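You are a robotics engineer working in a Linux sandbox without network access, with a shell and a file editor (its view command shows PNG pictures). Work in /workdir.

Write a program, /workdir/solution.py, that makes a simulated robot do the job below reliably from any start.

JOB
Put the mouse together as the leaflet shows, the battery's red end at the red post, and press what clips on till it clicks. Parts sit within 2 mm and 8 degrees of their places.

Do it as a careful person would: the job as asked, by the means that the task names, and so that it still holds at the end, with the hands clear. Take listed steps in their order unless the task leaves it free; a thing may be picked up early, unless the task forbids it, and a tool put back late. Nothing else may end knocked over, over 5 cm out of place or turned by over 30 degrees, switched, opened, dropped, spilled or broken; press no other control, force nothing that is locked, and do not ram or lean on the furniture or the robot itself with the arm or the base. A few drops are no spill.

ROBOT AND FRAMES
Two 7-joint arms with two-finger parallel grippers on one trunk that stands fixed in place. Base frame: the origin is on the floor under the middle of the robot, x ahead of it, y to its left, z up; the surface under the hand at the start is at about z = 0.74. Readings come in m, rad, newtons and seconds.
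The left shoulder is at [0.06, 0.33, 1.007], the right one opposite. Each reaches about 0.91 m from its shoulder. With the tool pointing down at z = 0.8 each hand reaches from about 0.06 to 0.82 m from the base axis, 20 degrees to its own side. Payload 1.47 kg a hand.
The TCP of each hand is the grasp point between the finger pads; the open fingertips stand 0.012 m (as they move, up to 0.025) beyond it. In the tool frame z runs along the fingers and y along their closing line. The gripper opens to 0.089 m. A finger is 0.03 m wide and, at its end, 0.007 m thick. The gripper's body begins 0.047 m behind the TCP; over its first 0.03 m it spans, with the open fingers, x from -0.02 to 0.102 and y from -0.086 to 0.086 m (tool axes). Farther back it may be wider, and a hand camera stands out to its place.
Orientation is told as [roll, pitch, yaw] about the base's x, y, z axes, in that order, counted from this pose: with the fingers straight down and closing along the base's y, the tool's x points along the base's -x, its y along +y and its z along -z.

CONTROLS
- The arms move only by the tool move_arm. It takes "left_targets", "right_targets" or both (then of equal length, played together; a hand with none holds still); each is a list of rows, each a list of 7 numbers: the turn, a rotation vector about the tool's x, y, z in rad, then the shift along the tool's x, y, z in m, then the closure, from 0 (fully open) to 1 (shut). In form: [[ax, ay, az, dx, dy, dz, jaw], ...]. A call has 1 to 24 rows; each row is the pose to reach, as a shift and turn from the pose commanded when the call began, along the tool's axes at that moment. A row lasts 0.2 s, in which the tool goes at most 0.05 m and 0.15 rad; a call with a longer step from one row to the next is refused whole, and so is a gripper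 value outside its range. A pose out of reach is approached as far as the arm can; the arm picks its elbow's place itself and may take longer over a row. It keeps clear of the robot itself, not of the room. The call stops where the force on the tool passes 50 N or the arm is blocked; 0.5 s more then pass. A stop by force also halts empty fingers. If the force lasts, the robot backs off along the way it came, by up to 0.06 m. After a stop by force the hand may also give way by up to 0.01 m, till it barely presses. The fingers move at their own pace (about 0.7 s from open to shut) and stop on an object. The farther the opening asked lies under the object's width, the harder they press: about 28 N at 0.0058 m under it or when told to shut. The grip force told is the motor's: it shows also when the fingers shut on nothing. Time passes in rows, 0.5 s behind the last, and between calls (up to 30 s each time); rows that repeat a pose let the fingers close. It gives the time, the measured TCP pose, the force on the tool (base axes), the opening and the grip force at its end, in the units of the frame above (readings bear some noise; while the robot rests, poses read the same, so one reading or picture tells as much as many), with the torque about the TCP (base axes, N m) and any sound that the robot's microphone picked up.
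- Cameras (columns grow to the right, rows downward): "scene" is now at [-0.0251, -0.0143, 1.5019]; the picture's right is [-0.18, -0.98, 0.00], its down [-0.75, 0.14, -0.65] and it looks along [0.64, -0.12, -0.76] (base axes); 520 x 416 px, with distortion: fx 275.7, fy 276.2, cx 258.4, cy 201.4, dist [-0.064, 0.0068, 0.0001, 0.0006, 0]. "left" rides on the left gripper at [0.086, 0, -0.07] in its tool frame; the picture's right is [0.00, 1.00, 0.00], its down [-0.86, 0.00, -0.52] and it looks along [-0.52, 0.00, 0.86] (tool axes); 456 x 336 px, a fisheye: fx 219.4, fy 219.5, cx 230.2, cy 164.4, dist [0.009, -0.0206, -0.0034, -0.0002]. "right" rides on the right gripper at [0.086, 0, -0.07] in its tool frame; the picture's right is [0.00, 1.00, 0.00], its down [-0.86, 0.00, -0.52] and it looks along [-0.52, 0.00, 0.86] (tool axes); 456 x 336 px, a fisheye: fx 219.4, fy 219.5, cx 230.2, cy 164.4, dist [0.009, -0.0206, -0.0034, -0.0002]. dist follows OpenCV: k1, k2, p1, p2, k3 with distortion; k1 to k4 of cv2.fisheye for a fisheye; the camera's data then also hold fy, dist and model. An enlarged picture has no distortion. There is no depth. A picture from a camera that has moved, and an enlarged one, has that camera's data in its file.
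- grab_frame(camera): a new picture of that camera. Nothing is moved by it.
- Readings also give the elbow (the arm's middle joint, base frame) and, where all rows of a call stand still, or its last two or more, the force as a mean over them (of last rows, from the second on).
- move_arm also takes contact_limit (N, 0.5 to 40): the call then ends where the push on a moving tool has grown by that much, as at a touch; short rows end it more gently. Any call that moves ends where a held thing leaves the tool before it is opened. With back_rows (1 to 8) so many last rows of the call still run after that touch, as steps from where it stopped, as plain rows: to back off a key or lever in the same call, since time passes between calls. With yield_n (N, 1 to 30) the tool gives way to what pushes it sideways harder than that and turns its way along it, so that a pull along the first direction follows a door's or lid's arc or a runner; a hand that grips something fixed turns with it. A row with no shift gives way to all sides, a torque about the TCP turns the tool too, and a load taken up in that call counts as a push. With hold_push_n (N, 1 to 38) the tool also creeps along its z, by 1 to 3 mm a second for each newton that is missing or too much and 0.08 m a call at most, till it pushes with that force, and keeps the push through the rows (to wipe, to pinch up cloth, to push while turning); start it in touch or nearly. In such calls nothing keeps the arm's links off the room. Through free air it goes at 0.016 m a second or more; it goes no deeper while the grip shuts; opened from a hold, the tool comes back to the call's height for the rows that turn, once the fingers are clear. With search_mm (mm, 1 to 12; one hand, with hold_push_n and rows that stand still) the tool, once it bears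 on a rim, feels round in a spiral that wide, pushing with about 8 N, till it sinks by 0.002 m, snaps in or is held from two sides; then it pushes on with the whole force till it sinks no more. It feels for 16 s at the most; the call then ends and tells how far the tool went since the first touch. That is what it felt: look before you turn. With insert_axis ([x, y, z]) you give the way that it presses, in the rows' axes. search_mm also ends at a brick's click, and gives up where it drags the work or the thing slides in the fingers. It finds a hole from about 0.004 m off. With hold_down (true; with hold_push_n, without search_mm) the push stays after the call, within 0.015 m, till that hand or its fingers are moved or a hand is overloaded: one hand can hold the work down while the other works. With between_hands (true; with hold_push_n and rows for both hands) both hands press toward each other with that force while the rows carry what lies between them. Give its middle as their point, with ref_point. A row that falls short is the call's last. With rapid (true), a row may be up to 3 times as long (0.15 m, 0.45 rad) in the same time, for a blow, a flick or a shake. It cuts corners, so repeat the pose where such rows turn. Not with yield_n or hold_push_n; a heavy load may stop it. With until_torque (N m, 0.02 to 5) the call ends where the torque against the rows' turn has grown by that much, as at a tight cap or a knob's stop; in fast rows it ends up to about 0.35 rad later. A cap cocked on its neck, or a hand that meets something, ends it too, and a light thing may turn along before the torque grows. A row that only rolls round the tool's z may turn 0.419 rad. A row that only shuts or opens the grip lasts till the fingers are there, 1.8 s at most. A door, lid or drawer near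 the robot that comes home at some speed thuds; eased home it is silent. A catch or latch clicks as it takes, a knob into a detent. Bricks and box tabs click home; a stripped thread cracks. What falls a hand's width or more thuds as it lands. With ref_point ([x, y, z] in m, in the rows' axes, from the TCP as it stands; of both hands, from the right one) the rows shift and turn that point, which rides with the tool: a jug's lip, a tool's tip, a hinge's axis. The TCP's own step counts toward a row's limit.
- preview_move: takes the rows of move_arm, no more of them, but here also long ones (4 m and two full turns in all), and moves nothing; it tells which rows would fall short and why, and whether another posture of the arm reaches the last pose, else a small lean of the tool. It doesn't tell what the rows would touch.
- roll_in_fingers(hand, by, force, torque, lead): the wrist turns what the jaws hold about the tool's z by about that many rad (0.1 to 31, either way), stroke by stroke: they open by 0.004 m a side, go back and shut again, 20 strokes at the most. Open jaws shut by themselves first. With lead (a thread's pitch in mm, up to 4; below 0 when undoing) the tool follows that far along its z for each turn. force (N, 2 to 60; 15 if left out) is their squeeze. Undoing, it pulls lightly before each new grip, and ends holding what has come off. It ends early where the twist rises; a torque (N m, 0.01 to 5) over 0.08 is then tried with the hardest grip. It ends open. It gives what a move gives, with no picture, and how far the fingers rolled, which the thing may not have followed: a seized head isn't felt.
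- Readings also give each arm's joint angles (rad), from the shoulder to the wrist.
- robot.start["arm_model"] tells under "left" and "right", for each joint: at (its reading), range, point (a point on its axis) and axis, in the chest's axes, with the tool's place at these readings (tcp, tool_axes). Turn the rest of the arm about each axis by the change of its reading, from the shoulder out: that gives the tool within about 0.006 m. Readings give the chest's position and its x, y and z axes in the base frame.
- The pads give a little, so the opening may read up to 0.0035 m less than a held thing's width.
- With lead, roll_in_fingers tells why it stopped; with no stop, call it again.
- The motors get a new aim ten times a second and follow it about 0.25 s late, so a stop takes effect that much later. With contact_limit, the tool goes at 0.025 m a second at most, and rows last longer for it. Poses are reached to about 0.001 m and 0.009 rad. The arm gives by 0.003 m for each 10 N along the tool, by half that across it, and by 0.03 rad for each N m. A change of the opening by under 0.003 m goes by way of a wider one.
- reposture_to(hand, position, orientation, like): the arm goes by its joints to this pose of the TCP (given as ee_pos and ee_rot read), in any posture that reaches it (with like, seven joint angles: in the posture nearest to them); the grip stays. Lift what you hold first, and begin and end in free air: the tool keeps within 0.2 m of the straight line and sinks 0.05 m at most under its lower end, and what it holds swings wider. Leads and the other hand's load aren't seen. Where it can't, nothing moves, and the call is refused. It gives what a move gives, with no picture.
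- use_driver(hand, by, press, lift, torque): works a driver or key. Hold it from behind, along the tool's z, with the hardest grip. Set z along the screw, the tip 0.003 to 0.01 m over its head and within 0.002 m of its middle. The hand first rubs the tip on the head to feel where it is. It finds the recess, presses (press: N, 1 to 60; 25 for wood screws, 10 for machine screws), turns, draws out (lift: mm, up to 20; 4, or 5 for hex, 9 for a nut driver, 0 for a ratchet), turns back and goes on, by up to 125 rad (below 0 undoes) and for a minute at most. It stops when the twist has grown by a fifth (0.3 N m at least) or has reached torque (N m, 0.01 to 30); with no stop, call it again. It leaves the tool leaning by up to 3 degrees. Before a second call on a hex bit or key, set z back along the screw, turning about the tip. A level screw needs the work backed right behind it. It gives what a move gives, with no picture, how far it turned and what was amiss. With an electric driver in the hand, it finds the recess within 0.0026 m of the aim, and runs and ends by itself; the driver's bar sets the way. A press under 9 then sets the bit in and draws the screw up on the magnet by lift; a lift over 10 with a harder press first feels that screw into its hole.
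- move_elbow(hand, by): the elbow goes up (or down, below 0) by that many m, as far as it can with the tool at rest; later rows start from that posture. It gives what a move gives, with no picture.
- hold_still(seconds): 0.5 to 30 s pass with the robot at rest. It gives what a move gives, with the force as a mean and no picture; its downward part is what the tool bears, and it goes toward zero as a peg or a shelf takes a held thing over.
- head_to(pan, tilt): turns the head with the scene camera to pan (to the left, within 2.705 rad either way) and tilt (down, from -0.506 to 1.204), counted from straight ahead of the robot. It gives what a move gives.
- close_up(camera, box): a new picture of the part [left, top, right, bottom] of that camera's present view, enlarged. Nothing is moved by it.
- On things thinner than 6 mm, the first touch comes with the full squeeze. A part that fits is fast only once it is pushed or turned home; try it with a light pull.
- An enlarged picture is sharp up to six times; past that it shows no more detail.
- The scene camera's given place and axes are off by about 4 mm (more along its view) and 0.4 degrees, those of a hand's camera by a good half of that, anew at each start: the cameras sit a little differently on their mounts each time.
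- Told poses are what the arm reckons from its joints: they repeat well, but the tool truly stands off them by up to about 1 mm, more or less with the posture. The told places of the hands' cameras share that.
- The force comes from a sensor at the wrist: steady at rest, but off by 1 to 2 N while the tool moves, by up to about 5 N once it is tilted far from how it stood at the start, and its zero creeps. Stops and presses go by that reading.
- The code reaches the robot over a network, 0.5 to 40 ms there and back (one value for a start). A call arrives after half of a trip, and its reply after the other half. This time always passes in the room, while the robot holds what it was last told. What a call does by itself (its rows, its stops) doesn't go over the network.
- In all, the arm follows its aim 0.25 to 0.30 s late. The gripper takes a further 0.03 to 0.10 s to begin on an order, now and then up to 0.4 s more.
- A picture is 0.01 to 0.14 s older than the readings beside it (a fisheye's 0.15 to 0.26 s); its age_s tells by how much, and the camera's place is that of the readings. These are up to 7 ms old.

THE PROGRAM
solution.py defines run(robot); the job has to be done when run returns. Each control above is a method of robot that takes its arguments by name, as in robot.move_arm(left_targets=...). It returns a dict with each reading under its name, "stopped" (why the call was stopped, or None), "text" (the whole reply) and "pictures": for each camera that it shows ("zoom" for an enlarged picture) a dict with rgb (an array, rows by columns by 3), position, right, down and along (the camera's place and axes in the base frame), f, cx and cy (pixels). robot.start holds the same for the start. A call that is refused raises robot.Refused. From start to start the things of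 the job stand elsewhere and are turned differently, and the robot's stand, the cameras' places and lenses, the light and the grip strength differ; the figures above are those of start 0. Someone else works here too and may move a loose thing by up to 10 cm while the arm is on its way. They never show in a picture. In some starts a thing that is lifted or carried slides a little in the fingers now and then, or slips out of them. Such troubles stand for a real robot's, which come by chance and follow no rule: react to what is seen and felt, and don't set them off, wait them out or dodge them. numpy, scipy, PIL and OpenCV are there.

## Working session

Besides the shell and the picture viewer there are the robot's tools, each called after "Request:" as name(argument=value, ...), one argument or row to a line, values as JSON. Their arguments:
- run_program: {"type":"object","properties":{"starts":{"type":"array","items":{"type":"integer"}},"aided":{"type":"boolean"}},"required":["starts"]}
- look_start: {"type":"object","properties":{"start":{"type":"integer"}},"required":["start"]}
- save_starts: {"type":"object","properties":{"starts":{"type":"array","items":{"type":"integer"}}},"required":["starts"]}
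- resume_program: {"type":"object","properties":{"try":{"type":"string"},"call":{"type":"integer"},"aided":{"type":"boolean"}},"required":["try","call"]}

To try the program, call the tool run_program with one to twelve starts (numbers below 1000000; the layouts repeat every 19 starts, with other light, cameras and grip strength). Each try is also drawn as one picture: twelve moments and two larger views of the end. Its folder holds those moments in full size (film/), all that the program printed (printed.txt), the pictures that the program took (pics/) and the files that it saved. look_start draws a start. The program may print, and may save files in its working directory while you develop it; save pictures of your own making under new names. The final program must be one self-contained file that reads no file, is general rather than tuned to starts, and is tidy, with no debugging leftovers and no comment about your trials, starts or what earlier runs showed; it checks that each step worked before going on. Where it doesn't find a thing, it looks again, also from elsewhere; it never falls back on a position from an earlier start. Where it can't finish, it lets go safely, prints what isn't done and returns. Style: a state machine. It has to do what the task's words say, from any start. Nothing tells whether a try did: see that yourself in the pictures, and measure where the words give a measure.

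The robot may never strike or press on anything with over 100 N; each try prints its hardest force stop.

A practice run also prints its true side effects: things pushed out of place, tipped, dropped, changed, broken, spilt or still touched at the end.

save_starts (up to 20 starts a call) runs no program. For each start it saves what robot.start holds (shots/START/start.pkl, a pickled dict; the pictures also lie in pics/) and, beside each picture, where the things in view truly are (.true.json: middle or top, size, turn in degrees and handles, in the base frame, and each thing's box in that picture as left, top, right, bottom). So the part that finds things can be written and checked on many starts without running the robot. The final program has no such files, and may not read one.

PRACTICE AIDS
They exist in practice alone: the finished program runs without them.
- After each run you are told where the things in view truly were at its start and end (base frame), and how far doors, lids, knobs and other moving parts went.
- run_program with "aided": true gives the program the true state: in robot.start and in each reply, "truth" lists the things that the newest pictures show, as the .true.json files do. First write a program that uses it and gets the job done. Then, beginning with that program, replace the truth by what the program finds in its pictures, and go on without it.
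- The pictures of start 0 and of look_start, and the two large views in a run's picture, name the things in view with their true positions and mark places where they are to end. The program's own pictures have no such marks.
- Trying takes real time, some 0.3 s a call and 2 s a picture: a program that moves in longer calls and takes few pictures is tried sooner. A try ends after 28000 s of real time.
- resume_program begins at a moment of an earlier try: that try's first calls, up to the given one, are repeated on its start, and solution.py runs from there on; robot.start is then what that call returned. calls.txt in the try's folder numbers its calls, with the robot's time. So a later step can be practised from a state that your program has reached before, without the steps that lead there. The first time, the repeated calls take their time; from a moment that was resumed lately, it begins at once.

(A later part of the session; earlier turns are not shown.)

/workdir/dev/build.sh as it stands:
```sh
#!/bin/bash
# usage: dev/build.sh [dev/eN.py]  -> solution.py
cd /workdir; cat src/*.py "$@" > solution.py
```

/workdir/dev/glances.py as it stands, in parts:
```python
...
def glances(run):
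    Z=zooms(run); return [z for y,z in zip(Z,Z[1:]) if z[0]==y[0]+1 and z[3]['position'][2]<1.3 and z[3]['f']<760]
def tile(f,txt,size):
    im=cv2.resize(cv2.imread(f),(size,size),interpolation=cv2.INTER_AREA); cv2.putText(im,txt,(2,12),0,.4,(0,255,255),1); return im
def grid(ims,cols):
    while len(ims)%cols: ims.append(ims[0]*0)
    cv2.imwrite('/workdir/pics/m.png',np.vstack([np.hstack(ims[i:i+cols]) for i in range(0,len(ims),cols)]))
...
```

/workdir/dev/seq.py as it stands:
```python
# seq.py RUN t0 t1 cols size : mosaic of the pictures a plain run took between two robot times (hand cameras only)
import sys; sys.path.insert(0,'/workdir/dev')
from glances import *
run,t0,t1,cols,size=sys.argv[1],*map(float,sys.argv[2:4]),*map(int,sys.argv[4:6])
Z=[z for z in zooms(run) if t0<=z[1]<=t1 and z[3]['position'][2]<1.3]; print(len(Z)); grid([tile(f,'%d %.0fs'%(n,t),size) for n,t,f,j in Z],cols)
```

View /workdir/pics/m.png

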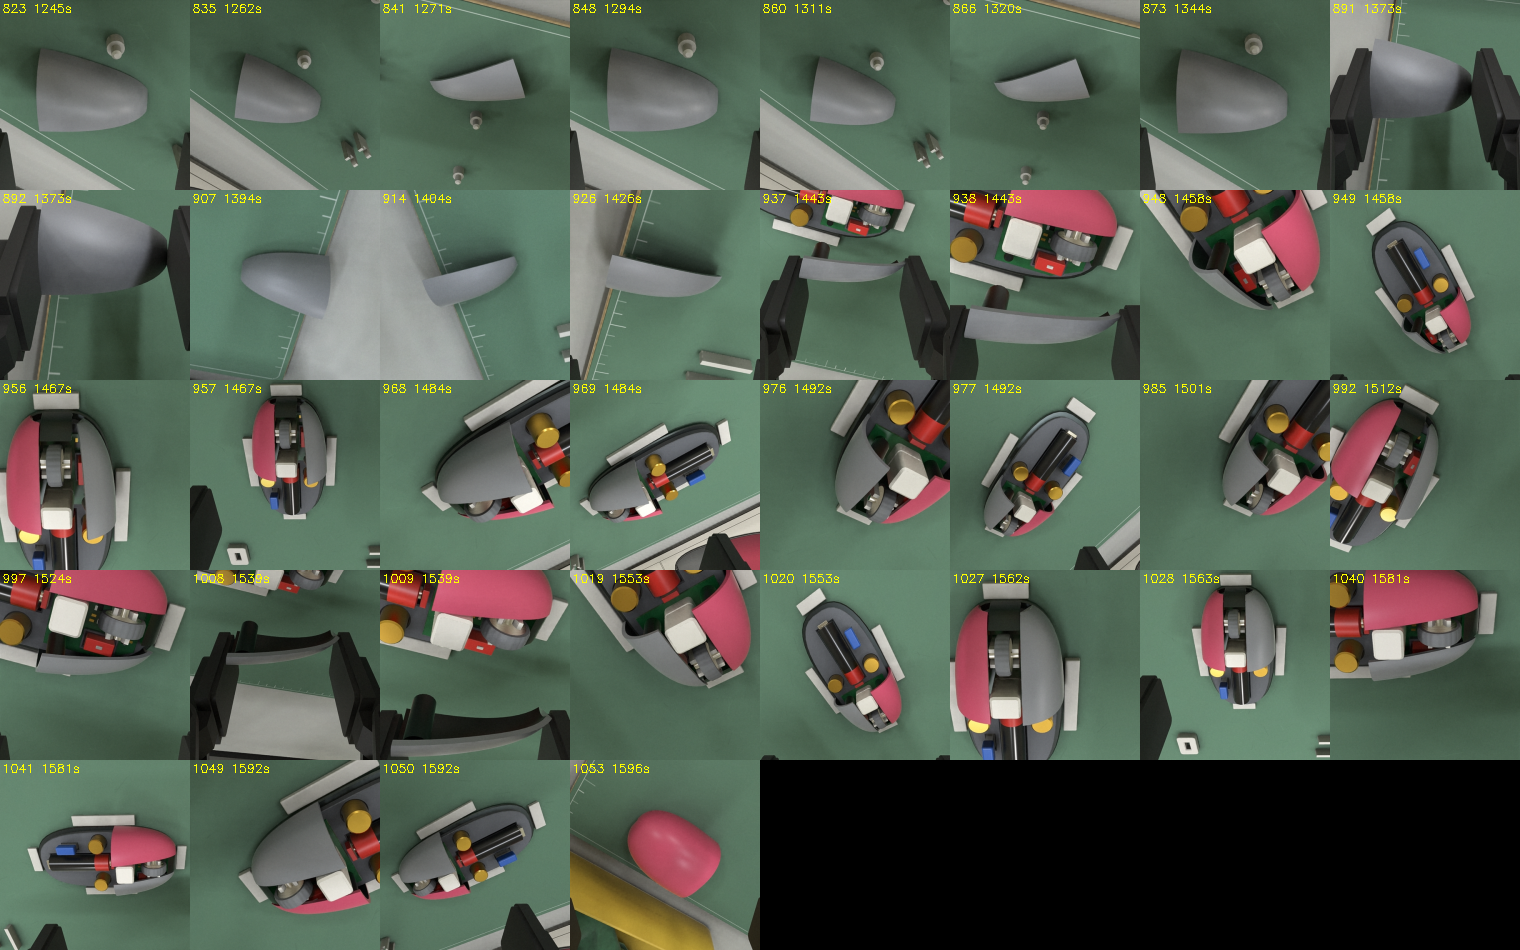

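```bash
cd /workdir; dev/build.sh; python -m py_compile solution.py && cp solution.py dev/final_062.py; rm -rf dev/src_062; cp -r src dev/src_062
```

```text
(no output)
```

Request:
run_program(
  starts=[164,165,166,167,168,169,170,171],
)

```text
start 164: the program ran to its end; ended at 1505 s after 1008 calls; force stops 0; side effects: none; picture: runs/062_start164/film.png
truly, at the start (base frame, m): brass weight middle [0.497, 0.34, 0.759], turned -132.0 degrees; brass weight middle [0.475, 0.157, 0.748], turned -139.0 degrees; yellow lens middle [0.479, -0.067, 0.747], turned 137.0 degrees; mouse circuit board middle [0.572, 0.182, 0.767], turned -90.0 degrees; mouse battery middle [0.742, 0.215, 0.758], turned 39.0 degrees; white speed button middle [0.482, 0.073, 0.752], turned -40.0 degrees; pink button cover middle [0.617, -0.054, 0.761], turned 73.0 degrees; grey button cover middle [0.511, 0.037, 0.761], turned 89.0 degrees; pink palm shell middle [0.578, -0.18, 0.768], turned 21.0 degrees; green project board middle [0.637, 0.052, 0.753], turned -90.0 degrees; black mouse base middle [0.667, 0.052, 0.761], turned -90.0 degrees; blue t-shirt middle [0.569, 0.514, 0.773], its own corners (two of the hem, then the upper outer ends) [[0.689, 0.477, 0.746], [0.576, 0.576, 0.746], [0.557, 0.549, 0.745], [0.613, 0.439, 0.745]], the middle of its top edge [0.505, 0.537, 0.749], 20% lying open
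truly, at the end (base frame, m): brass weight middle [0.65, 0.057, 0.763], turned 171.0 degrees; brass weight middle [0.684, 0.057, 0.763], turned 8.0 degrees; yellow lens middle [0.668, 0.035, 0.762], turned -90.0 degrees; mouse circuit board middle [0.668, 0.023, 0.768], turned -90.0 degrees; grey scroll wheel middle [0.668, 0.014, 0.773], turned -90.0 degrees; mouse battery middle [0.667, 0.074, 0.762], turned -89.0 degrees; red microswitch middle [0.655, 0.019, 0.766], turned 90.0 degrees; white speed button middle [0.668, 0.035, 0.774], turned -90.0 degrees; pink button cover middle [0.686, 0.02, 0.771], turned -90.0 degrees; grey button cover middle [0.649, 0.019, 0.771], turned -89.0 degrees; pink palm shell middle [0.667, 0.078, 0.772], turned -89.0 degrees; green t-shirt middle [0.569, -0.422, 0.773], its own corners (two of the hem, then the upper outer ends) [[0.689, -0.459, 0.746], [0.576, -0.36, 0.746], [0.557, -0.387, 0.745], [0.613, -0.497, 0.745]], the middle of its top edge [0.505, -0.399, 0.749], 20% lying open; yellow basket middle [0.582, -0.416, 0.77], turned -90.0 degrees; blue t-shirt middle [0.569, 0.514, 0.773], its own corners (two of the hem, then the upper outer ends) [[0.689, 0.477, 0.746], [0.576, 0.576, 0.746], [0.557, 0.549, 0.745], [0.613, 0.439, 0.745]], the middle of its top edge [0.505, 0.537, 0.749], 20% lying open; cream basket middle [0.582, 0.52, 0.77], turned -90.0 degrees
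The mouse is put together.

start 165: the program ran to its end; ended at 1768 s after 1125 calls; force stops 0; side effects: none; picture: runs/062_start165/film.png
truly, at the start (base frame, m): brass weight middle [0.467, 0.223, 0.746], turned -91.0 degrees; yellow lens middle [0.606, -0.127, 0.758], turned 118.0 degrees; mouse circuit board middle [0.572, 0.082, 0.767], turned -90.0 degrees; mouse battery middle [0.811, 0.222, 0.747], turned -29.0 degrees; white speed button middle [0.703, -0.189, 0.763], turned -69.0 degrees; pink button cover middle [0.536, -0.313, 0.761], turned -95.0 degrees; grey button cover middle [0.773, -0.043, 0.757], turned -178.0 degrees; pink palm shell middle [0.524, -0.067, 0.768], turned -15.0 degrees; blue t-shirt middle [0.569, 0.414, 0.773], its own corners (two of the hem, then the upper outer ends) [[0.689, 0.377, 0.746], [0.576, 0.476, 0.746], [0.557, 0.45, 0.745], [0.613, 0.339, 0.745]], the middle of its top edge [0.505, 0.438, 0.749], 20% lying open; cream basket middle [0.582, 0.42, 0.77], turned -90.0 degrees; green project board middle [0.637, -0.048, 0.753], turned -90.0 degrees; black mouse base middle [0.667, -0.048, 0.761], turned -90.0 degrees
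truly, at the end (base frame, m): brass weight middle [0.651, -0.042, 0.763], turned 67.0 degrees; yellow lens middle [0.668, -0.064, 0.762], turned -90.0 degrees; mouse circuit board middle [0.667, -0.076, 0.768], turned -90.0 degrees; grey scroll wheel middle [0.668, -0.086, 0.773], turned -90.0 degrees; mouse battery middle [0.667, -0.026, 0.762], turned -90.0 degrees; red microswitch middle [0.654, -0.08, 0.766], turned -90.0 degrees; white speed button middle [0.667, -0.064, 0.774], turned 89.0 degrees; pink button cover middle [0.686, -0.08, 0.771], turned -89.0 degrees; grey button cover middle [0.649, -0.08, 0.771], turned -89.0 degrees; pink palm shell middle [0.667, -0.021, 0.772], turned -90.0 degrees; blue t-shirt middle [0.569, 0.414, 0.773], its own corners (two of the hem, then the upper outer ends) [[0.689, 0.377, 0.746], [0.576, 0.476, 0.746], [0.557, 0.45, 0.745], [0.613, 0.339, 0.745]], the middle of its top edge [0.505, 0.438, 0.749], 20% lying open; cream basket middle [0.582, 0.42, 0.77], turned -90.0 degrees; green t-shirt middle [0.57, -0.522, 0.773], its own corners (two of the hem, then the upper outer ends) [[0.689, -0.559, 0.746], [0.577, -0.46, 0.746], [0.557, -0.486, 0.745], [0.613, -0.597, 0.745]], the middle of its top edge [0.505, -0.498, 0.749], 20% lying open; yellow basket middle [0.582, -0.516, 0.77], turned -90.0 degrees
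The mouse is put together.

start 166: the program ran to its end; ended at 1447 s after 957 calls; force stops 0; side effects: none; picture: runs/062_start166/film.png
truly, at the start (base frame, m): brass weight middle [0.476, 0.172, 0.748], turned 139.0 degrees; mouse circuit board middle [0.572, 0.132, 0.767], turned -90.0 degrees; grey scroll wheel middle [0.732, -0.123, 0.764], turned -90.0 degrees; mouse battery middle [0.803, 0.161, 0.747], turned 107.0 degrees; white speed button middle [0.678, -0.158, 0.763], turned 25.0 degrees; pink button cover middle [0.478, -0.11, 0.756], turned -170.0 degrees; grey button cover middle [0.774, -0.252, 0.76], turned 36.0 degrees; pink palm shell middle [0.481, -0.01, 0.766], turned -2.0 degrees; blue t-shirt middle [0.569, 0.464, 0.773], its own corners (two of the hem, then the upper outer ends) [[0.689, 0.427, 0.746], [0.576, 0.526, 0.746], [0.557, 0.5, 0.745], [0.613, 0.389, 0.745]], the middle of its top edge [0.505, 0.488, 0.749], 20% lying open; green project board middle [0.637, 0.002, 0.753], turned -90.0 degrees; cream basket middle [0.582, 0.47, 0.77], turned -90.0 degrees; black mouse base middle [0.667, 0.002, 0.761], turned -90.0 degrees
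truly, at the end (base frame, m): brass weight middle [0.65, 0.007, 0.763], turned 139.0 degrees; mouse circuit board middle [0.668, -0.027, 0.768], turned -90.0 degrees; grey scroll wheel middle [0.668, -0.037, 0.773], turned -89.0 degrees; mouse battery middle [0.667, 0.024, 0.762], turned -89.0 degrees; red microswitch middle [0.655, -0.031, 0.766], turned -90.0 degrees; white speed button middle [0.667, -0.015, 0.774], turned 90.0 degrees; pink button cover middle [0.686, -0.031, 0.771], turned -90.0 degrees; grey button cover middle [0.649, -0.031, 0.771], turned -91.0 degrees; pink palm shell middle [0.667, 0.028, 0.772], turned -90.0 degrees; green t-shirt middle [0.57, -0.472, 0.773], its own corners (two of the hem, then the upper outer ends) [[0.689, -0.509, 0.746], [0.577, -0.41, 0.746], [0.557, -0.436, 0.745], [0.613, -0.547, 0.745]], the middle of its top edge [0.505, -0.448, 0.749], 20% lying open; blue t-shirt middle [0.569, 0.464, 0.773], its own corners (two of the hem, then the upper outer ends) [[0.689, 0.427, 0.746], [0.576, 0.526, 0.746], [0.557, 0.5, 0.745], [0.613, 0.389, 0.745]], the middle of its top edge [0.505, 0.488, 0.749], 20% lying open; yellow basket middle [0.582, -0.466, 0.77], turned -90.0 degrees; cream basket middle [0.582, 0.47, 0.77], turned -90.0 degrees
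The mouse is put together.

start 167: the program ran to its end; ended at 1808 s after 1187 calls; force stops 0; side effects: none; picture: runs/062_start167/film.png
truly, at the start (base frame, m): brass weight middle [0.482, 0.197, 0.746], turned 90.0 degrees; mouse circuit board middle [0.572, 0.082, 0.767], turned -90.0 degrees; grey scroll wheel middle [0.732, -0.173, 0.764], turned -90.0 degrees; mouse battery middle [0.69, 0.147, 0.758], turned -57.0 degrees; white speed button middle [0.697, -0.151, 0.763], turned -5.0 degrees; pink button cover middle [0.572, -0.299, 0.761], turned -123.0 degrees; grey button cover middle [0.711, -0.258, 0.764], turned 18.0 degrees; pink palm shell middle [0.572, -0.024, 0.768], turned 131.0 degrees; green project board middle [0.637, -0.048, 0.753], turned -90.0 degrees; black mouse base middle [0.667, -0.048, 0.761], turned -90.0 degrees; blue t-shirt middle [0.569, 0.414, 0.773], its own corners (two of the hem, then the upper outer ends) [[0.689, 0.377, 0.746], [0.576, 0.476, 0.746], [0.557, 0.45, 0.745], [0.613, 0.339, 0.745]], the middle of its top edge [0.505, 0.438, 0.749], 20% lying open; cream basket middle [0.582, 0.42, 0.77], turned -90.0 degrees; green t-shirt middle [0.57, -0.522, 0.773], its own corners (two of the hem, then the upper outer ends) [[0.689, -0.559, 0.746], [0.577, -0.46, 0.746], [0.557, -0.486, 0.745], [0.613, -0.597, 0.745]], the middle of its top edge [0.505, -0.498, 0.749], 20% lying open
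truly, at the end (base frame, m): brass weight middle [0.65, -0.043, 0.763], turned -135.0 degrees; mouse circuit board middle [0.668, -0.077, 0.768], turned -88.0 degrees; grey scroll wheel middle [0.668, -0.087, 0.773], turned -89.0 degrees; mouse battery middle [0.667, -0.027, 0.762], turned -90.0 degrees; red microswitch middle [0.655, -0.081, 0.766], turned -90.0 degrees; white speed button middle [0.668, -0.065, 0.774], turned 91.0 degrees; pink button cover middle [0.686, -0.081, 0.771], turned -90.0 degrees; grey button cover middle [0.648, -0.081, 0.771], turned -92.0 degrees; pink palm shell middle [0.667, -0.022, 0.772], turned -89.0 degrees; blue t-shirt middle [0.569, 0.414, 0.773], its own corners (two of the hem, then the upper outer ends) [[0.689, 0.377, 0.746], [0.576, 0.476, 0.746], [0.557, 0.45, 0.745], [0.613, 0.339, 0.745]], the middle of its top edge [0.505, 0.438, 0.749], 20% lying open; cream basket middle [0.582, 0.42, 0.77], turned -90.0 degrees; green t-shirt middle [0.57, -0.522, 0.773], its own corners (two of the hem, then the upper outer ends) [[0.689, -0.559, 0.746], [0.577, -0.46, 0.746], [0.557, -0.486, 0.745], [0.613, -0.597, 0.745]], the middle of its top edge [0.505, -0.498, 0.749], 20% lying open; yellow basket middle [0.582, -0.516, 0.77], turned -90.0 degrees
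place: the weight stays 5.0 mm above its place
carry: right arm: stopped in row 6 (right hand): the held thing left the tool; the commanded pose is now the measured one
locate: the pink cover is not where it was thought to be
place: right arm: stopped in row 5 (right hand): the held thing left the tool; the commanded pose is now the measured one
The mouse is put together.

start 168: the program ran to its end; ended at 1842 s after 1187 calls; force stops 0; side effects: none; picture: runs/062_start168/film.png
truly, at the start (base frame, m): blue receiver middle [0.523, -0.15, 0.759], turned 107.0 degrees; brass weight middle [0.622, -0.126, 0.759], turned -90.0 degrees; brass weight middle [0.523, 0.167, 0.759], turned -138.0 degrees; yellow lens middle [0.633, -0.212, 0.758], turned 97.0 degrees; mouse circuit board middle [0.572, 0.082, 0.767], turned -90.0 degrees; mouse battery middle [0.703, 0.225, 0.758], turned 14.0 degrees; white speed button middle [0.478, 0.093, 0.746], turned 102.0 degrees; pink button cover middle [0.548, 0.006, 0.761], turned 99.0 degrees; grey button cover middle [0.807, -0.002, 0.75], turned -64.0 degrees; pink palm shell middle [0.705, -0.292, 0.768], turned 91.0 degrees; green project board middle [0.637, -0.048, 0.753], turned -90.0 degrees; black mouse base middle [0.667, -0.048, 0.761], turned -90.0 degrees; green t-shirt middle [0.57, -0.522, 0.773], its own corners (two of the hem, then the upper outer ends) [[0.689, -0.559, 0.746], [0.577, -0.46, 0.746], [0.557, -0.486, 0.745], [0.613, -0.597, 0.745]], the middle of its top edge [0.505, -0.498, 0.749], 20% lying open
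truly, at the end (base frame, m): brass weight middle [0.65, -0.042, 0.763], turned 160.0 degrees; mouse circuit board middle [0.667, -0.076, 0.768], turned -90.0 degrees; grey scroll wheel middle [0.667, -0.086, 0.773], turned -90.0 degrees; mouse battery middle [0.667, -0.026, 0.762], turned -90.0 degrees; white speed button middle [0.667, -0.064, 0.774], turned -90.0 degrees; pink button cover middle [0.685, -0.08, 0.771], turned -90.0 degrees; grey button cover middle [0.649, -0.08, 0.771], turned -90.0 degrees; pink palm shell middle [0.667, -0.021, 0.772], turned -90.0 degrees; blue t-shirt middle [0.569, 0.414, 0.773], its own corners (two of the hem, then the upper outer ends) [[0.689, 0.377, 0.746], [0.576, 0.476, 0.746], [0.557, 0.45, 0.745], [0.613, 0.339, 0.745]], the middle of its top edge [0.505, 0.438, 0.749], 20% lying open; green t-shirt middle [0.57, -0.522, 0.773], its own corners (two of the hem, then the upper outer ends) [[0.689, -0.559, 0.746], [0.577, -0.46, 0.746], [0.557, -0.486, 0.745], [0.613, -0.597, 0.745]], the middle of its top edge [0.505, -0.498, 0.749], 20% lying open; cream basket middle [0.582, 0.42, 0.77], turned -90.0 degrees; yellow basket middle [0.582, -0.516, 0.77], turned -90.0 degrees
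take: left arm: stopped in row 2 (left hand): the held thing left the tool; the commanded pose is now the measured one
take: left arm: stopped in row 2 (left hand): the held thing left the tool; the commanded pose is now the measured one
take: left arm: stopped in row 2 (left hand): the held thing left the tool; the commanded pose is now the measured one
The mouse is put together.

start 169: the program ran to its end; ended at 1407 s after 957 calls; force stops 0; side effects: none; picture: runs/062_start169/film.png
truly, at the start (base frame, m): blue receiver middle [0.537, 0.078, 0.759], turned -105.0 degrees; brass weight middle [0.64, 0.272, 0.759], turned -173.0 degrees; brass weight middle [0.507, 0.126, 0.759], turned 119.0 degrees; yellow lens middle [0.734, -0.018, 0.758], turned 174.0 degrees; mouse circuit board middle [0.572, 0.132, 0.767], turned -90.0 degrees; mouse battery middle [0.754, 0.254, 0.758], turned -50.0 degrees; white speed button middle [0.769, -0.285, 0.763], turned 27.0 degrees; pink button cover middle [0.623, -0.263, 0.761], turned 170.0 degrees; grey button cover middle [0.526, -0.053, 0.761], turned 96.0 degrees; pink palm shell middle [0.666, -0.124, 0.768], turned -105.0 degrees; green project board middle [0.637, 0.002, 0.753], turned -90.0 degrees; black mouse base middle [0.667, 0.002, 0.761], turned -90.0 degrees; green t-shirt middle [0.57, -0.472, 0.773], its own corners (two of the hem, then the upper outer ends) [[0.689, -0.509, 0.746], [0.577, -0.41, 0.746], [0.557, -0.436, 0.745], [0.613, -0.547, 0.745]], the middle of its top edge [0.505, -0.448, 0.749], 20% lying open; yellow basket middle [0.582, -0.466, 0.77], turned -90.0 degrees; blue t-shirt middle [0.569, 0.464, 0.773], its own corners (two of the hem, then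 the upper outer ends) [[0.689, 0.427, 0.746], [0.576, 0.526, 0.746], [0.557, 0.5, 0.745], [0.613, 0.389, 0.745]], the middle of its top edge [0.505, 0.488, 0.749], 20% lying open
truly, at the end (base frame, m): brass weight middle [0.651, 0.007, 0.763], turned 138.0 degrees; mouse circuit board middle [0.668, -0.027, 0.768], turned -90.0 degrees; grey scroll wheel middle [0.668, -0.037, 0.773], turned -90.0 degrees; mouse battery middle [0.668, 0.023, 0.762], turned -90.0 degrees; red microswitch middle [0.655, -0.031, 0.766], turned 90.0 degrees; white speed button middle [0.668, -0.015, 0.774], turned 90.0 degrees; pink button cover middle [0.686, -0.031, 0.771], turned -90.0 degrees; grey button cover middle [0.649, -0.031, 0.771], turned -89.0 degrees; pink palm shell middle [0.667, 0.028, 0.772], turned -90.0 degrees; green t-shirt middle [0.57, -0.472, 0.773], its own corners (two of the hem, then the upper outer ends) [[0.689, -0.509, 0.746], [0.577, -0.41, 0.746], [0.557, -0.436, 0.745], [0.613, -0.547, 0.745]], the middle of its top edge [0.505, -0.448, 0.749], 20% lying open; blue t-shirt middle [0.569, 0.464, 0.773], its own corners (two of the hem, then the upper outer ends) [[0.689, 0.427, 0.746], [0.576, 0.526, 0.746], [0.557, 0.5, 0.745], [0.613, 0.389, 0.745]], the middle of its top edge [0.505, 0.488, 0.749], 20% lying open; yellow basket middle [0.582, -0.466, 0.77], turned -90.0 degrees; cream basket middle [0.582, 0.47, 0.77], turned -90.0 degrees
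take: left arm: the arm fell short
The mouse is put together.

start 170: the program ran to its end; ended at 1494 s after 976 calls; force stops 0; side effects: none; picture: runs/062_start170/film.png
truly, at the start (base frame, m): blue receiver middle [0.562, -0.094, 0.759], turned -86.0 degrees; brass weight middle [0.659, -0.133, 0.759], turned 107.0 degrees; yellow lens middle [0.67, -0.205, 0.758], turned -33.0 degrees; mouse circuit board middle [0.572, 0.082, 0.767], turned -90.0 degrees; grey scroll wheel middle [0.732, -0.173, 0.764], turned -90.0 degrees; mouse battery middle [0.667, 0.201, 0.758], turned -54.0 degrees; white speed button middle [0.803, 0.036, 0.747], turned 92.0 degrees; pink button cover middle [0.695, 0.047, 0.761], turned -46.0 degrees; grey button cover middle [0.546, -0.254, 0.761], turned 129.0 degrees; pink palm shell middle [0.491, -0.151, 0.764], turned -68.0 degrees; green project board middle [0.637, -0.048, 0.753], turned -90.0 degrees; black mouse base middle [0.667, -0.048, 0.761], turned -90.0 degrees; blue t-shirt middle [0.569, 0.414, 0.773], its own corners (two of the hem, then the upper outer ends) [[0.689, 0.377, 0.746], [0.576, 0.476, 0.746], [0.557, 0.45, 0.745], [0.613, 0.339, 0.745]], the middle of its top edge [0.505, 0.438, 0.749], 20% lying open; cream basket middle [0.582, 0.42, 0.77], turned -90.0 degrees
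truly, at the end (base frame, m): blue receiver middle [0.681, -0.018, 0.763], turned -89.0 degrees; brass weight middle [0.684, -0.042, 0.763], turned 111.0 degrees; yellow lens middle [0.667, -0.065, 0.762], turned 91.0 degrees; mouse circuit board middle [0.668, -0.077, 0.768], turned -89.0 degrees; grey scroll wheel middle [0.668, -0.087, 0.773], turned -90.0 degrees; mouse battery middle [0.667, -0.026, 0.762], turned -90.0 degrees; red microswitch middle [0.655, -0.081, 0.766], turned -89.0 degrees; white speed button middle [0.668, -0.065, 0.774], turned 92.0 degrees; pink button cover middle [0.686, -0.08, 0.771], turned -90.0 degrees; grey button cover middle [0.65, -0.081, 0.771], turned -88.0 degrees; pink palm shell middle [0.667, -0.021, 0.772], turned -89.0 degrees; blue t-shirt middle [0.569, 0.414, 0.773], its own corners (two of the hem, then the upper outer ends) [[0.689, 0.377, 0.746], [0.576, 0.476, 0.746], [0.557, 0.45, 0.745], [0.613, 0.339, 0.745]], the middle of its top edge [0.505, 0.438, 0.749], 20% lying open; green t-shirt middle [0.57, -0.522, 0.773], its own corners (two of the hem, then the upper outer ends) [[0.689, -0.559, 0.746], [0.577, -0.46, 0.746], [0.557, -0.486, 0.745], [0.613, -0.597, 0.745]], the middle of its top edge [0.505, -0.498, 0.749], 20% lying open; cream basket middle [0.582, 0.42, 0.77], turned -90.0 degrees; yellow basket middle [0.582, -0.516, 0.77], turned -90.0 degrees
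The mouse is put together.

start 171: the program ran to its end; ended at 1462 s after 1003 calls; force stops 0; side effects: none; picture: runs/062_start171/film.png
truly, at the start (base frame, m): blue receiver middle [0.618, 0.169, 0.759], turned -79.0 degrees; brass weight middle [0.776, 0.12, 0.759], turned 107.0 degrees; brass weight middle [0.683, 0.186, 0.759], turned 17.0 degrees; yellow lens middle [0.464, -0.149, 0.747], turned -3.0 degrees; mouse circuit board middle [0.572, 0.032, 0.767], turned -90.0 degrees; grey scroll wheel middle [0.732, -0.223, 0.764], turned -90.0 degrees; mouse battery middle [0.735, 0.197, 0.758], turned -128.0 degrees; white speed button middle [0.677, -0.262, 0.763], turned 165.0 degrees; pink button cover middle [0.553, -0.232, 0.761], turned 109.0 degrees; grey button cover middle [0.583, -0.065, 0.761], turned 161.0 degrees; pink palm shell middle [0.565, -0.339, 0.768], turned -156.0 degrees; green project board middle [0.637, -0.098, 0.753], turned -90.0 degrees; black mouse base middle [0.667, -0.098, 0.761], turned -90.0 degrees; blue t-shirt middle [0.569, 0.364, 0.773], its own corners (two of the hem, then the upper outer ends) [[0.689, 0.327, 0.746], [0.576, 0.426, 0.746], [0.557, 0.4, 0.745], [0.613, 0.289, 0.745]], the middle of its top edge [0.505, 0.388, 0.749], 20% lying open; green t-shirt middle [0.57, -0.572, 0.773], its own corners (two of the hem, then the upper outer ends) [[0.689, -0.609, 0.746], [0.577, -0.51, 0.746], [0.557, -0.536, 0.745], [0.613, -0.647, 0.745]], the middle of its top edge [0.505, -0.548, 0.749], 20% lying open; cream basket middle [0.582, 0.37, 0.77], turned -90.0 degrees
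truly, at the end (base frame, m): blue receiver middle [0.681, -0.069, 0.763], turned -89.0 degrees; yellow lens middle [0.667, -0.114, 0.762], turned 90.0 degrees; mouse circuit board middle [0.667, -0.127, 0.768], turned -90.0 degrees; grey scroll wheel middle [0.668, -0.136, 0.773], turned -90.0 degrees; mouse battery middle [0.667, -0.076, 0.762], turned -90.0 degrees; red microswitch middle [0.654, -0.131, 0.766], turned -89.0 degrees; white speed button middle [0.667, -0.115, 0.774], turned -90.0 degrees; pink button cover middle [0.685, -0.131, 0.771], turned -90.0 degrees; grey button cover middle [0.648, -0.131, 0.771], turned -90.0 degrees; pink palm shell middle [0.667, -0.072, 0.772], turned -90.0 degrees; blue t-shirt middle [0.569, 0.364, 0.773], its own corners (two of the hem, then the upper outer ends) [[0.689, 0.327, 0.746], [0.576, 0.426, 0.746], [0.557, 0.4, 0.745], [0.613, 0.289, 0.745]], the middle of its top edge [0.505, 0.388, 0.749], 20% lying open; cream basket middle [0.582, 0.37, 0.77], turned -90.0 degrees; green t-shirt middle [0.57, -0.572, 0.773], its own corners (two of the hem, then the upper outer ends) [[0.689, -0.609, 0.746], [0.577, -0.51, 0.746], [0.557, -0.536, 0.745], [0.613, -0.647, 0.745]], the middle of its top edge [0.505, -0.548, 0.749], 20% lying open; yellow basket middle [0.582, -0.566, 0.77], turned -90.0 degrees
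place: the grey cover has slipped out of the fingers
place: the palm shell stays 13.1 mm above its place
The mouse is put together.
```

```bash
cd /workdir; cat > dev/hidden.py <<'E'
# hidden.py RUNPREFIX starts... : per start, last glance with no cover on and the last two with no palm shell on
import sys; sys.path.insert(0,'/workdir/dev')
from glances import *
def pink(f):
    im=cv2.imread(f).astype(float)+1; b,g,r=im.transpose(2,0,1); return ((r>1.5*g)&(b>.85*g)&(r>90)).mean()
ims=[]
for s in sys.argv[2:]:
    G=[g for g in glances(f'{sys.argv[1]}_start{s}') if 480<g[3]['f']<700]; P=[pink(g[2]) for g in G]
    a=[g for g,p in zip(G,P) if p<.022]; b=[g for g,p in zip(G,P) if p<.075]
    ims+=[tile(g[2],'%s %.0fs'%(s,g[1]),250) for g in (a[-1],b[-2],b[-1])]
grid(ims,6)
E
python dev/hidden.py 062 164 165 166 167 168 169 170 171
```

```text
(no output)
```

View /workdir/pics/m.png

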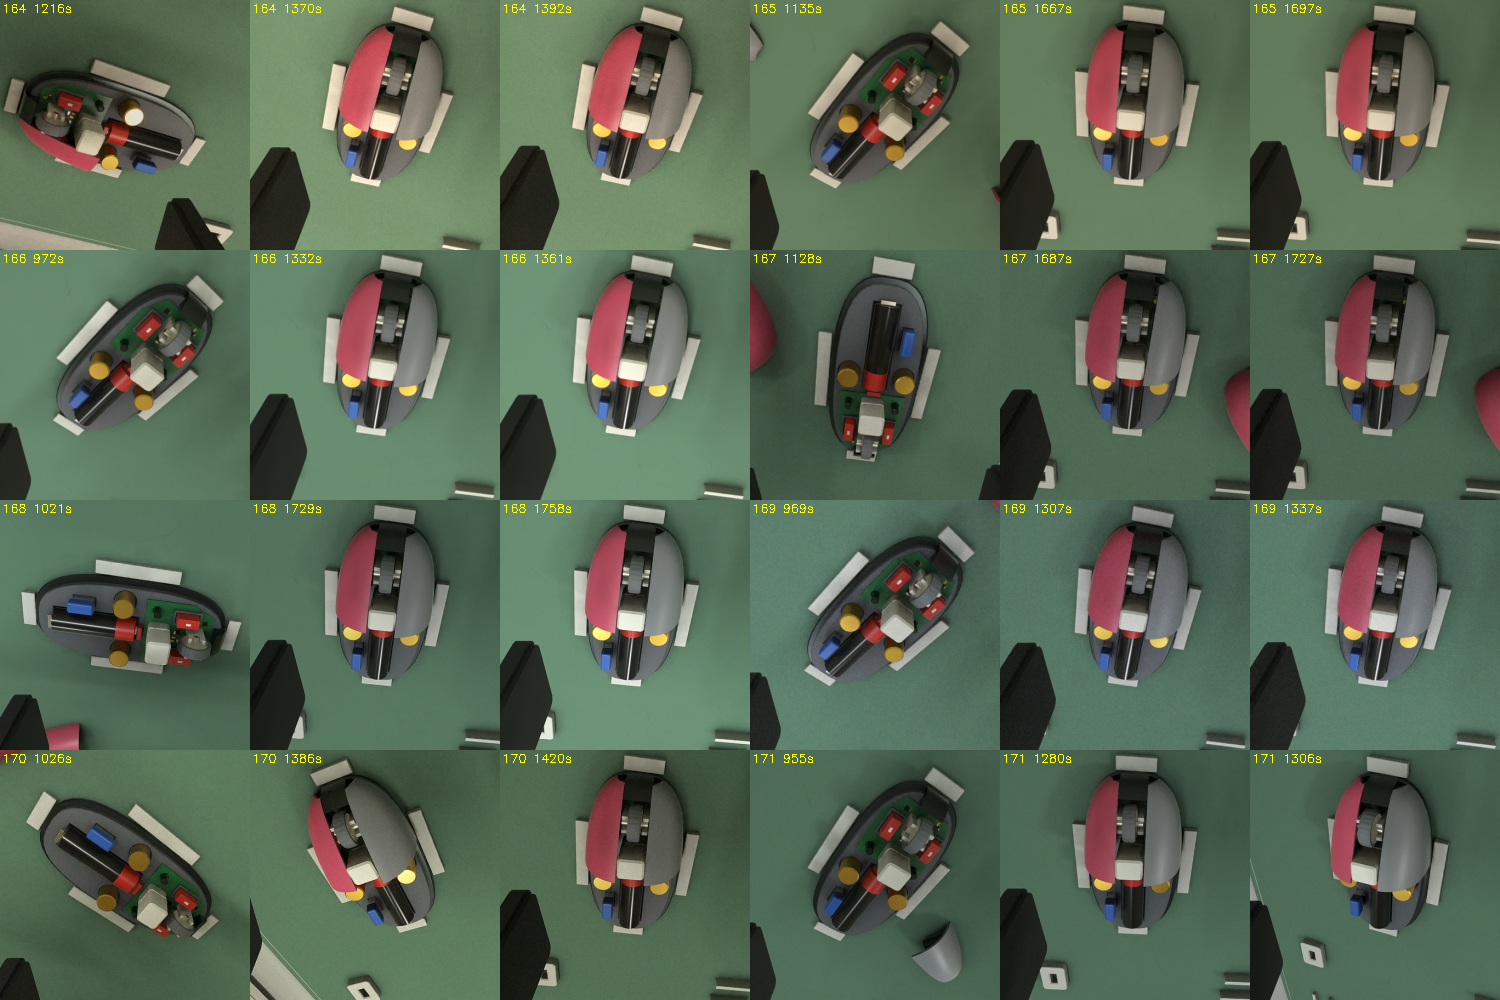

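```bash
cd /workdir; python dev/seq.py 062_start171 1300 1470 6 250
```

```text
20
```

View /workdir/pics/m.png

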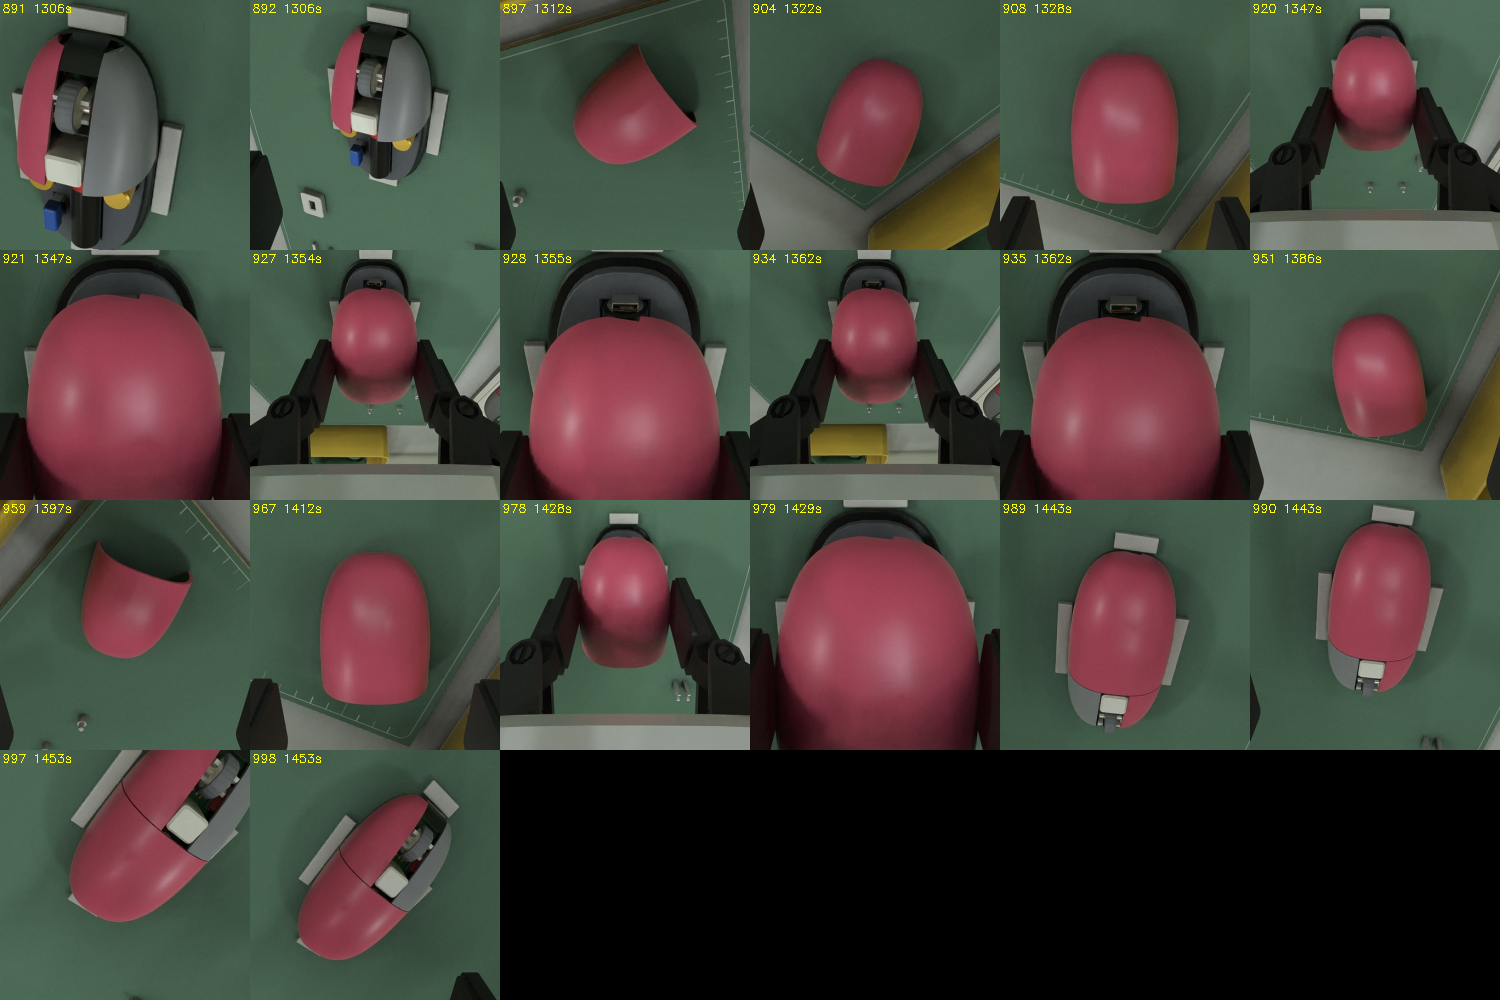

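```bash
cd /workdir; python dev/seq.py 062_start167 290 620 9 170
```

```text
34
```

View /workdir/pics/m.png

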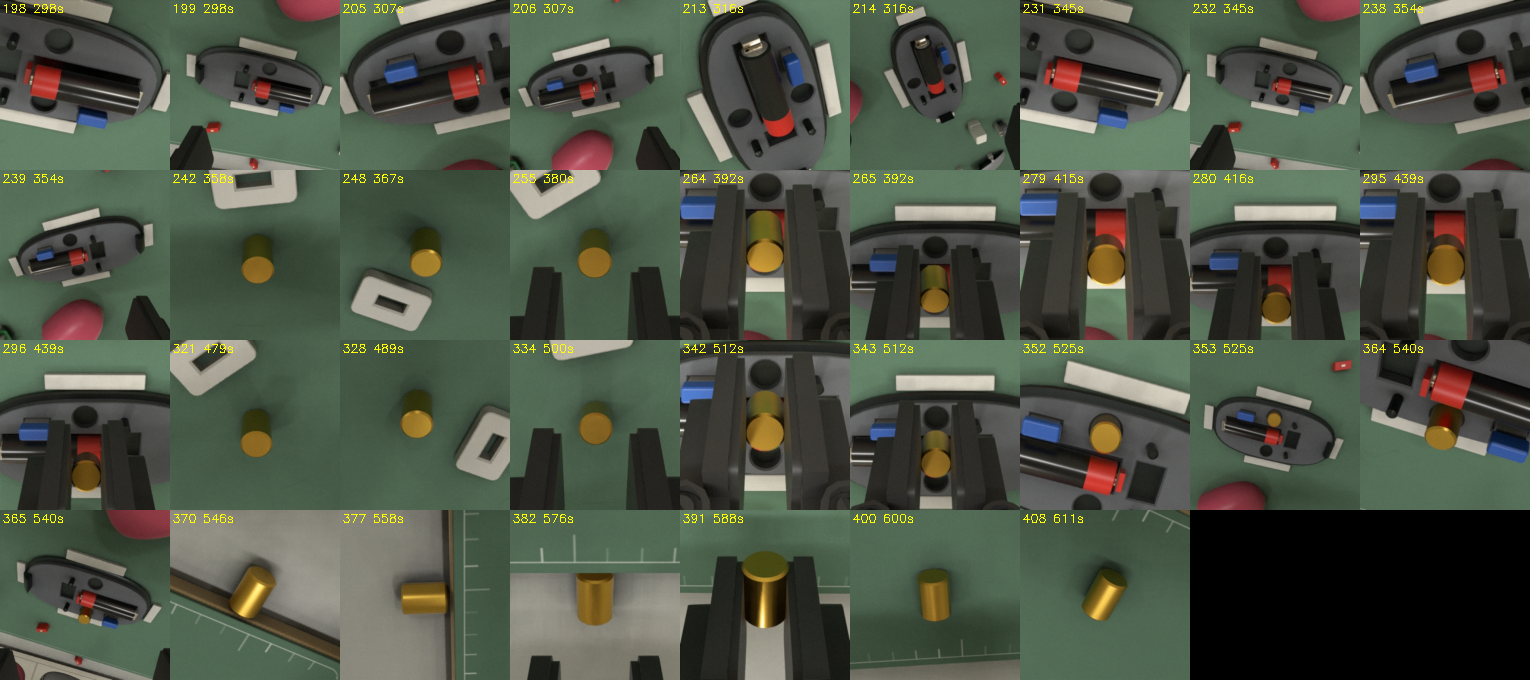

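```bash
cd /workdir; cmp solution.py dev/final_062.py && echo same
```

```text
same
```

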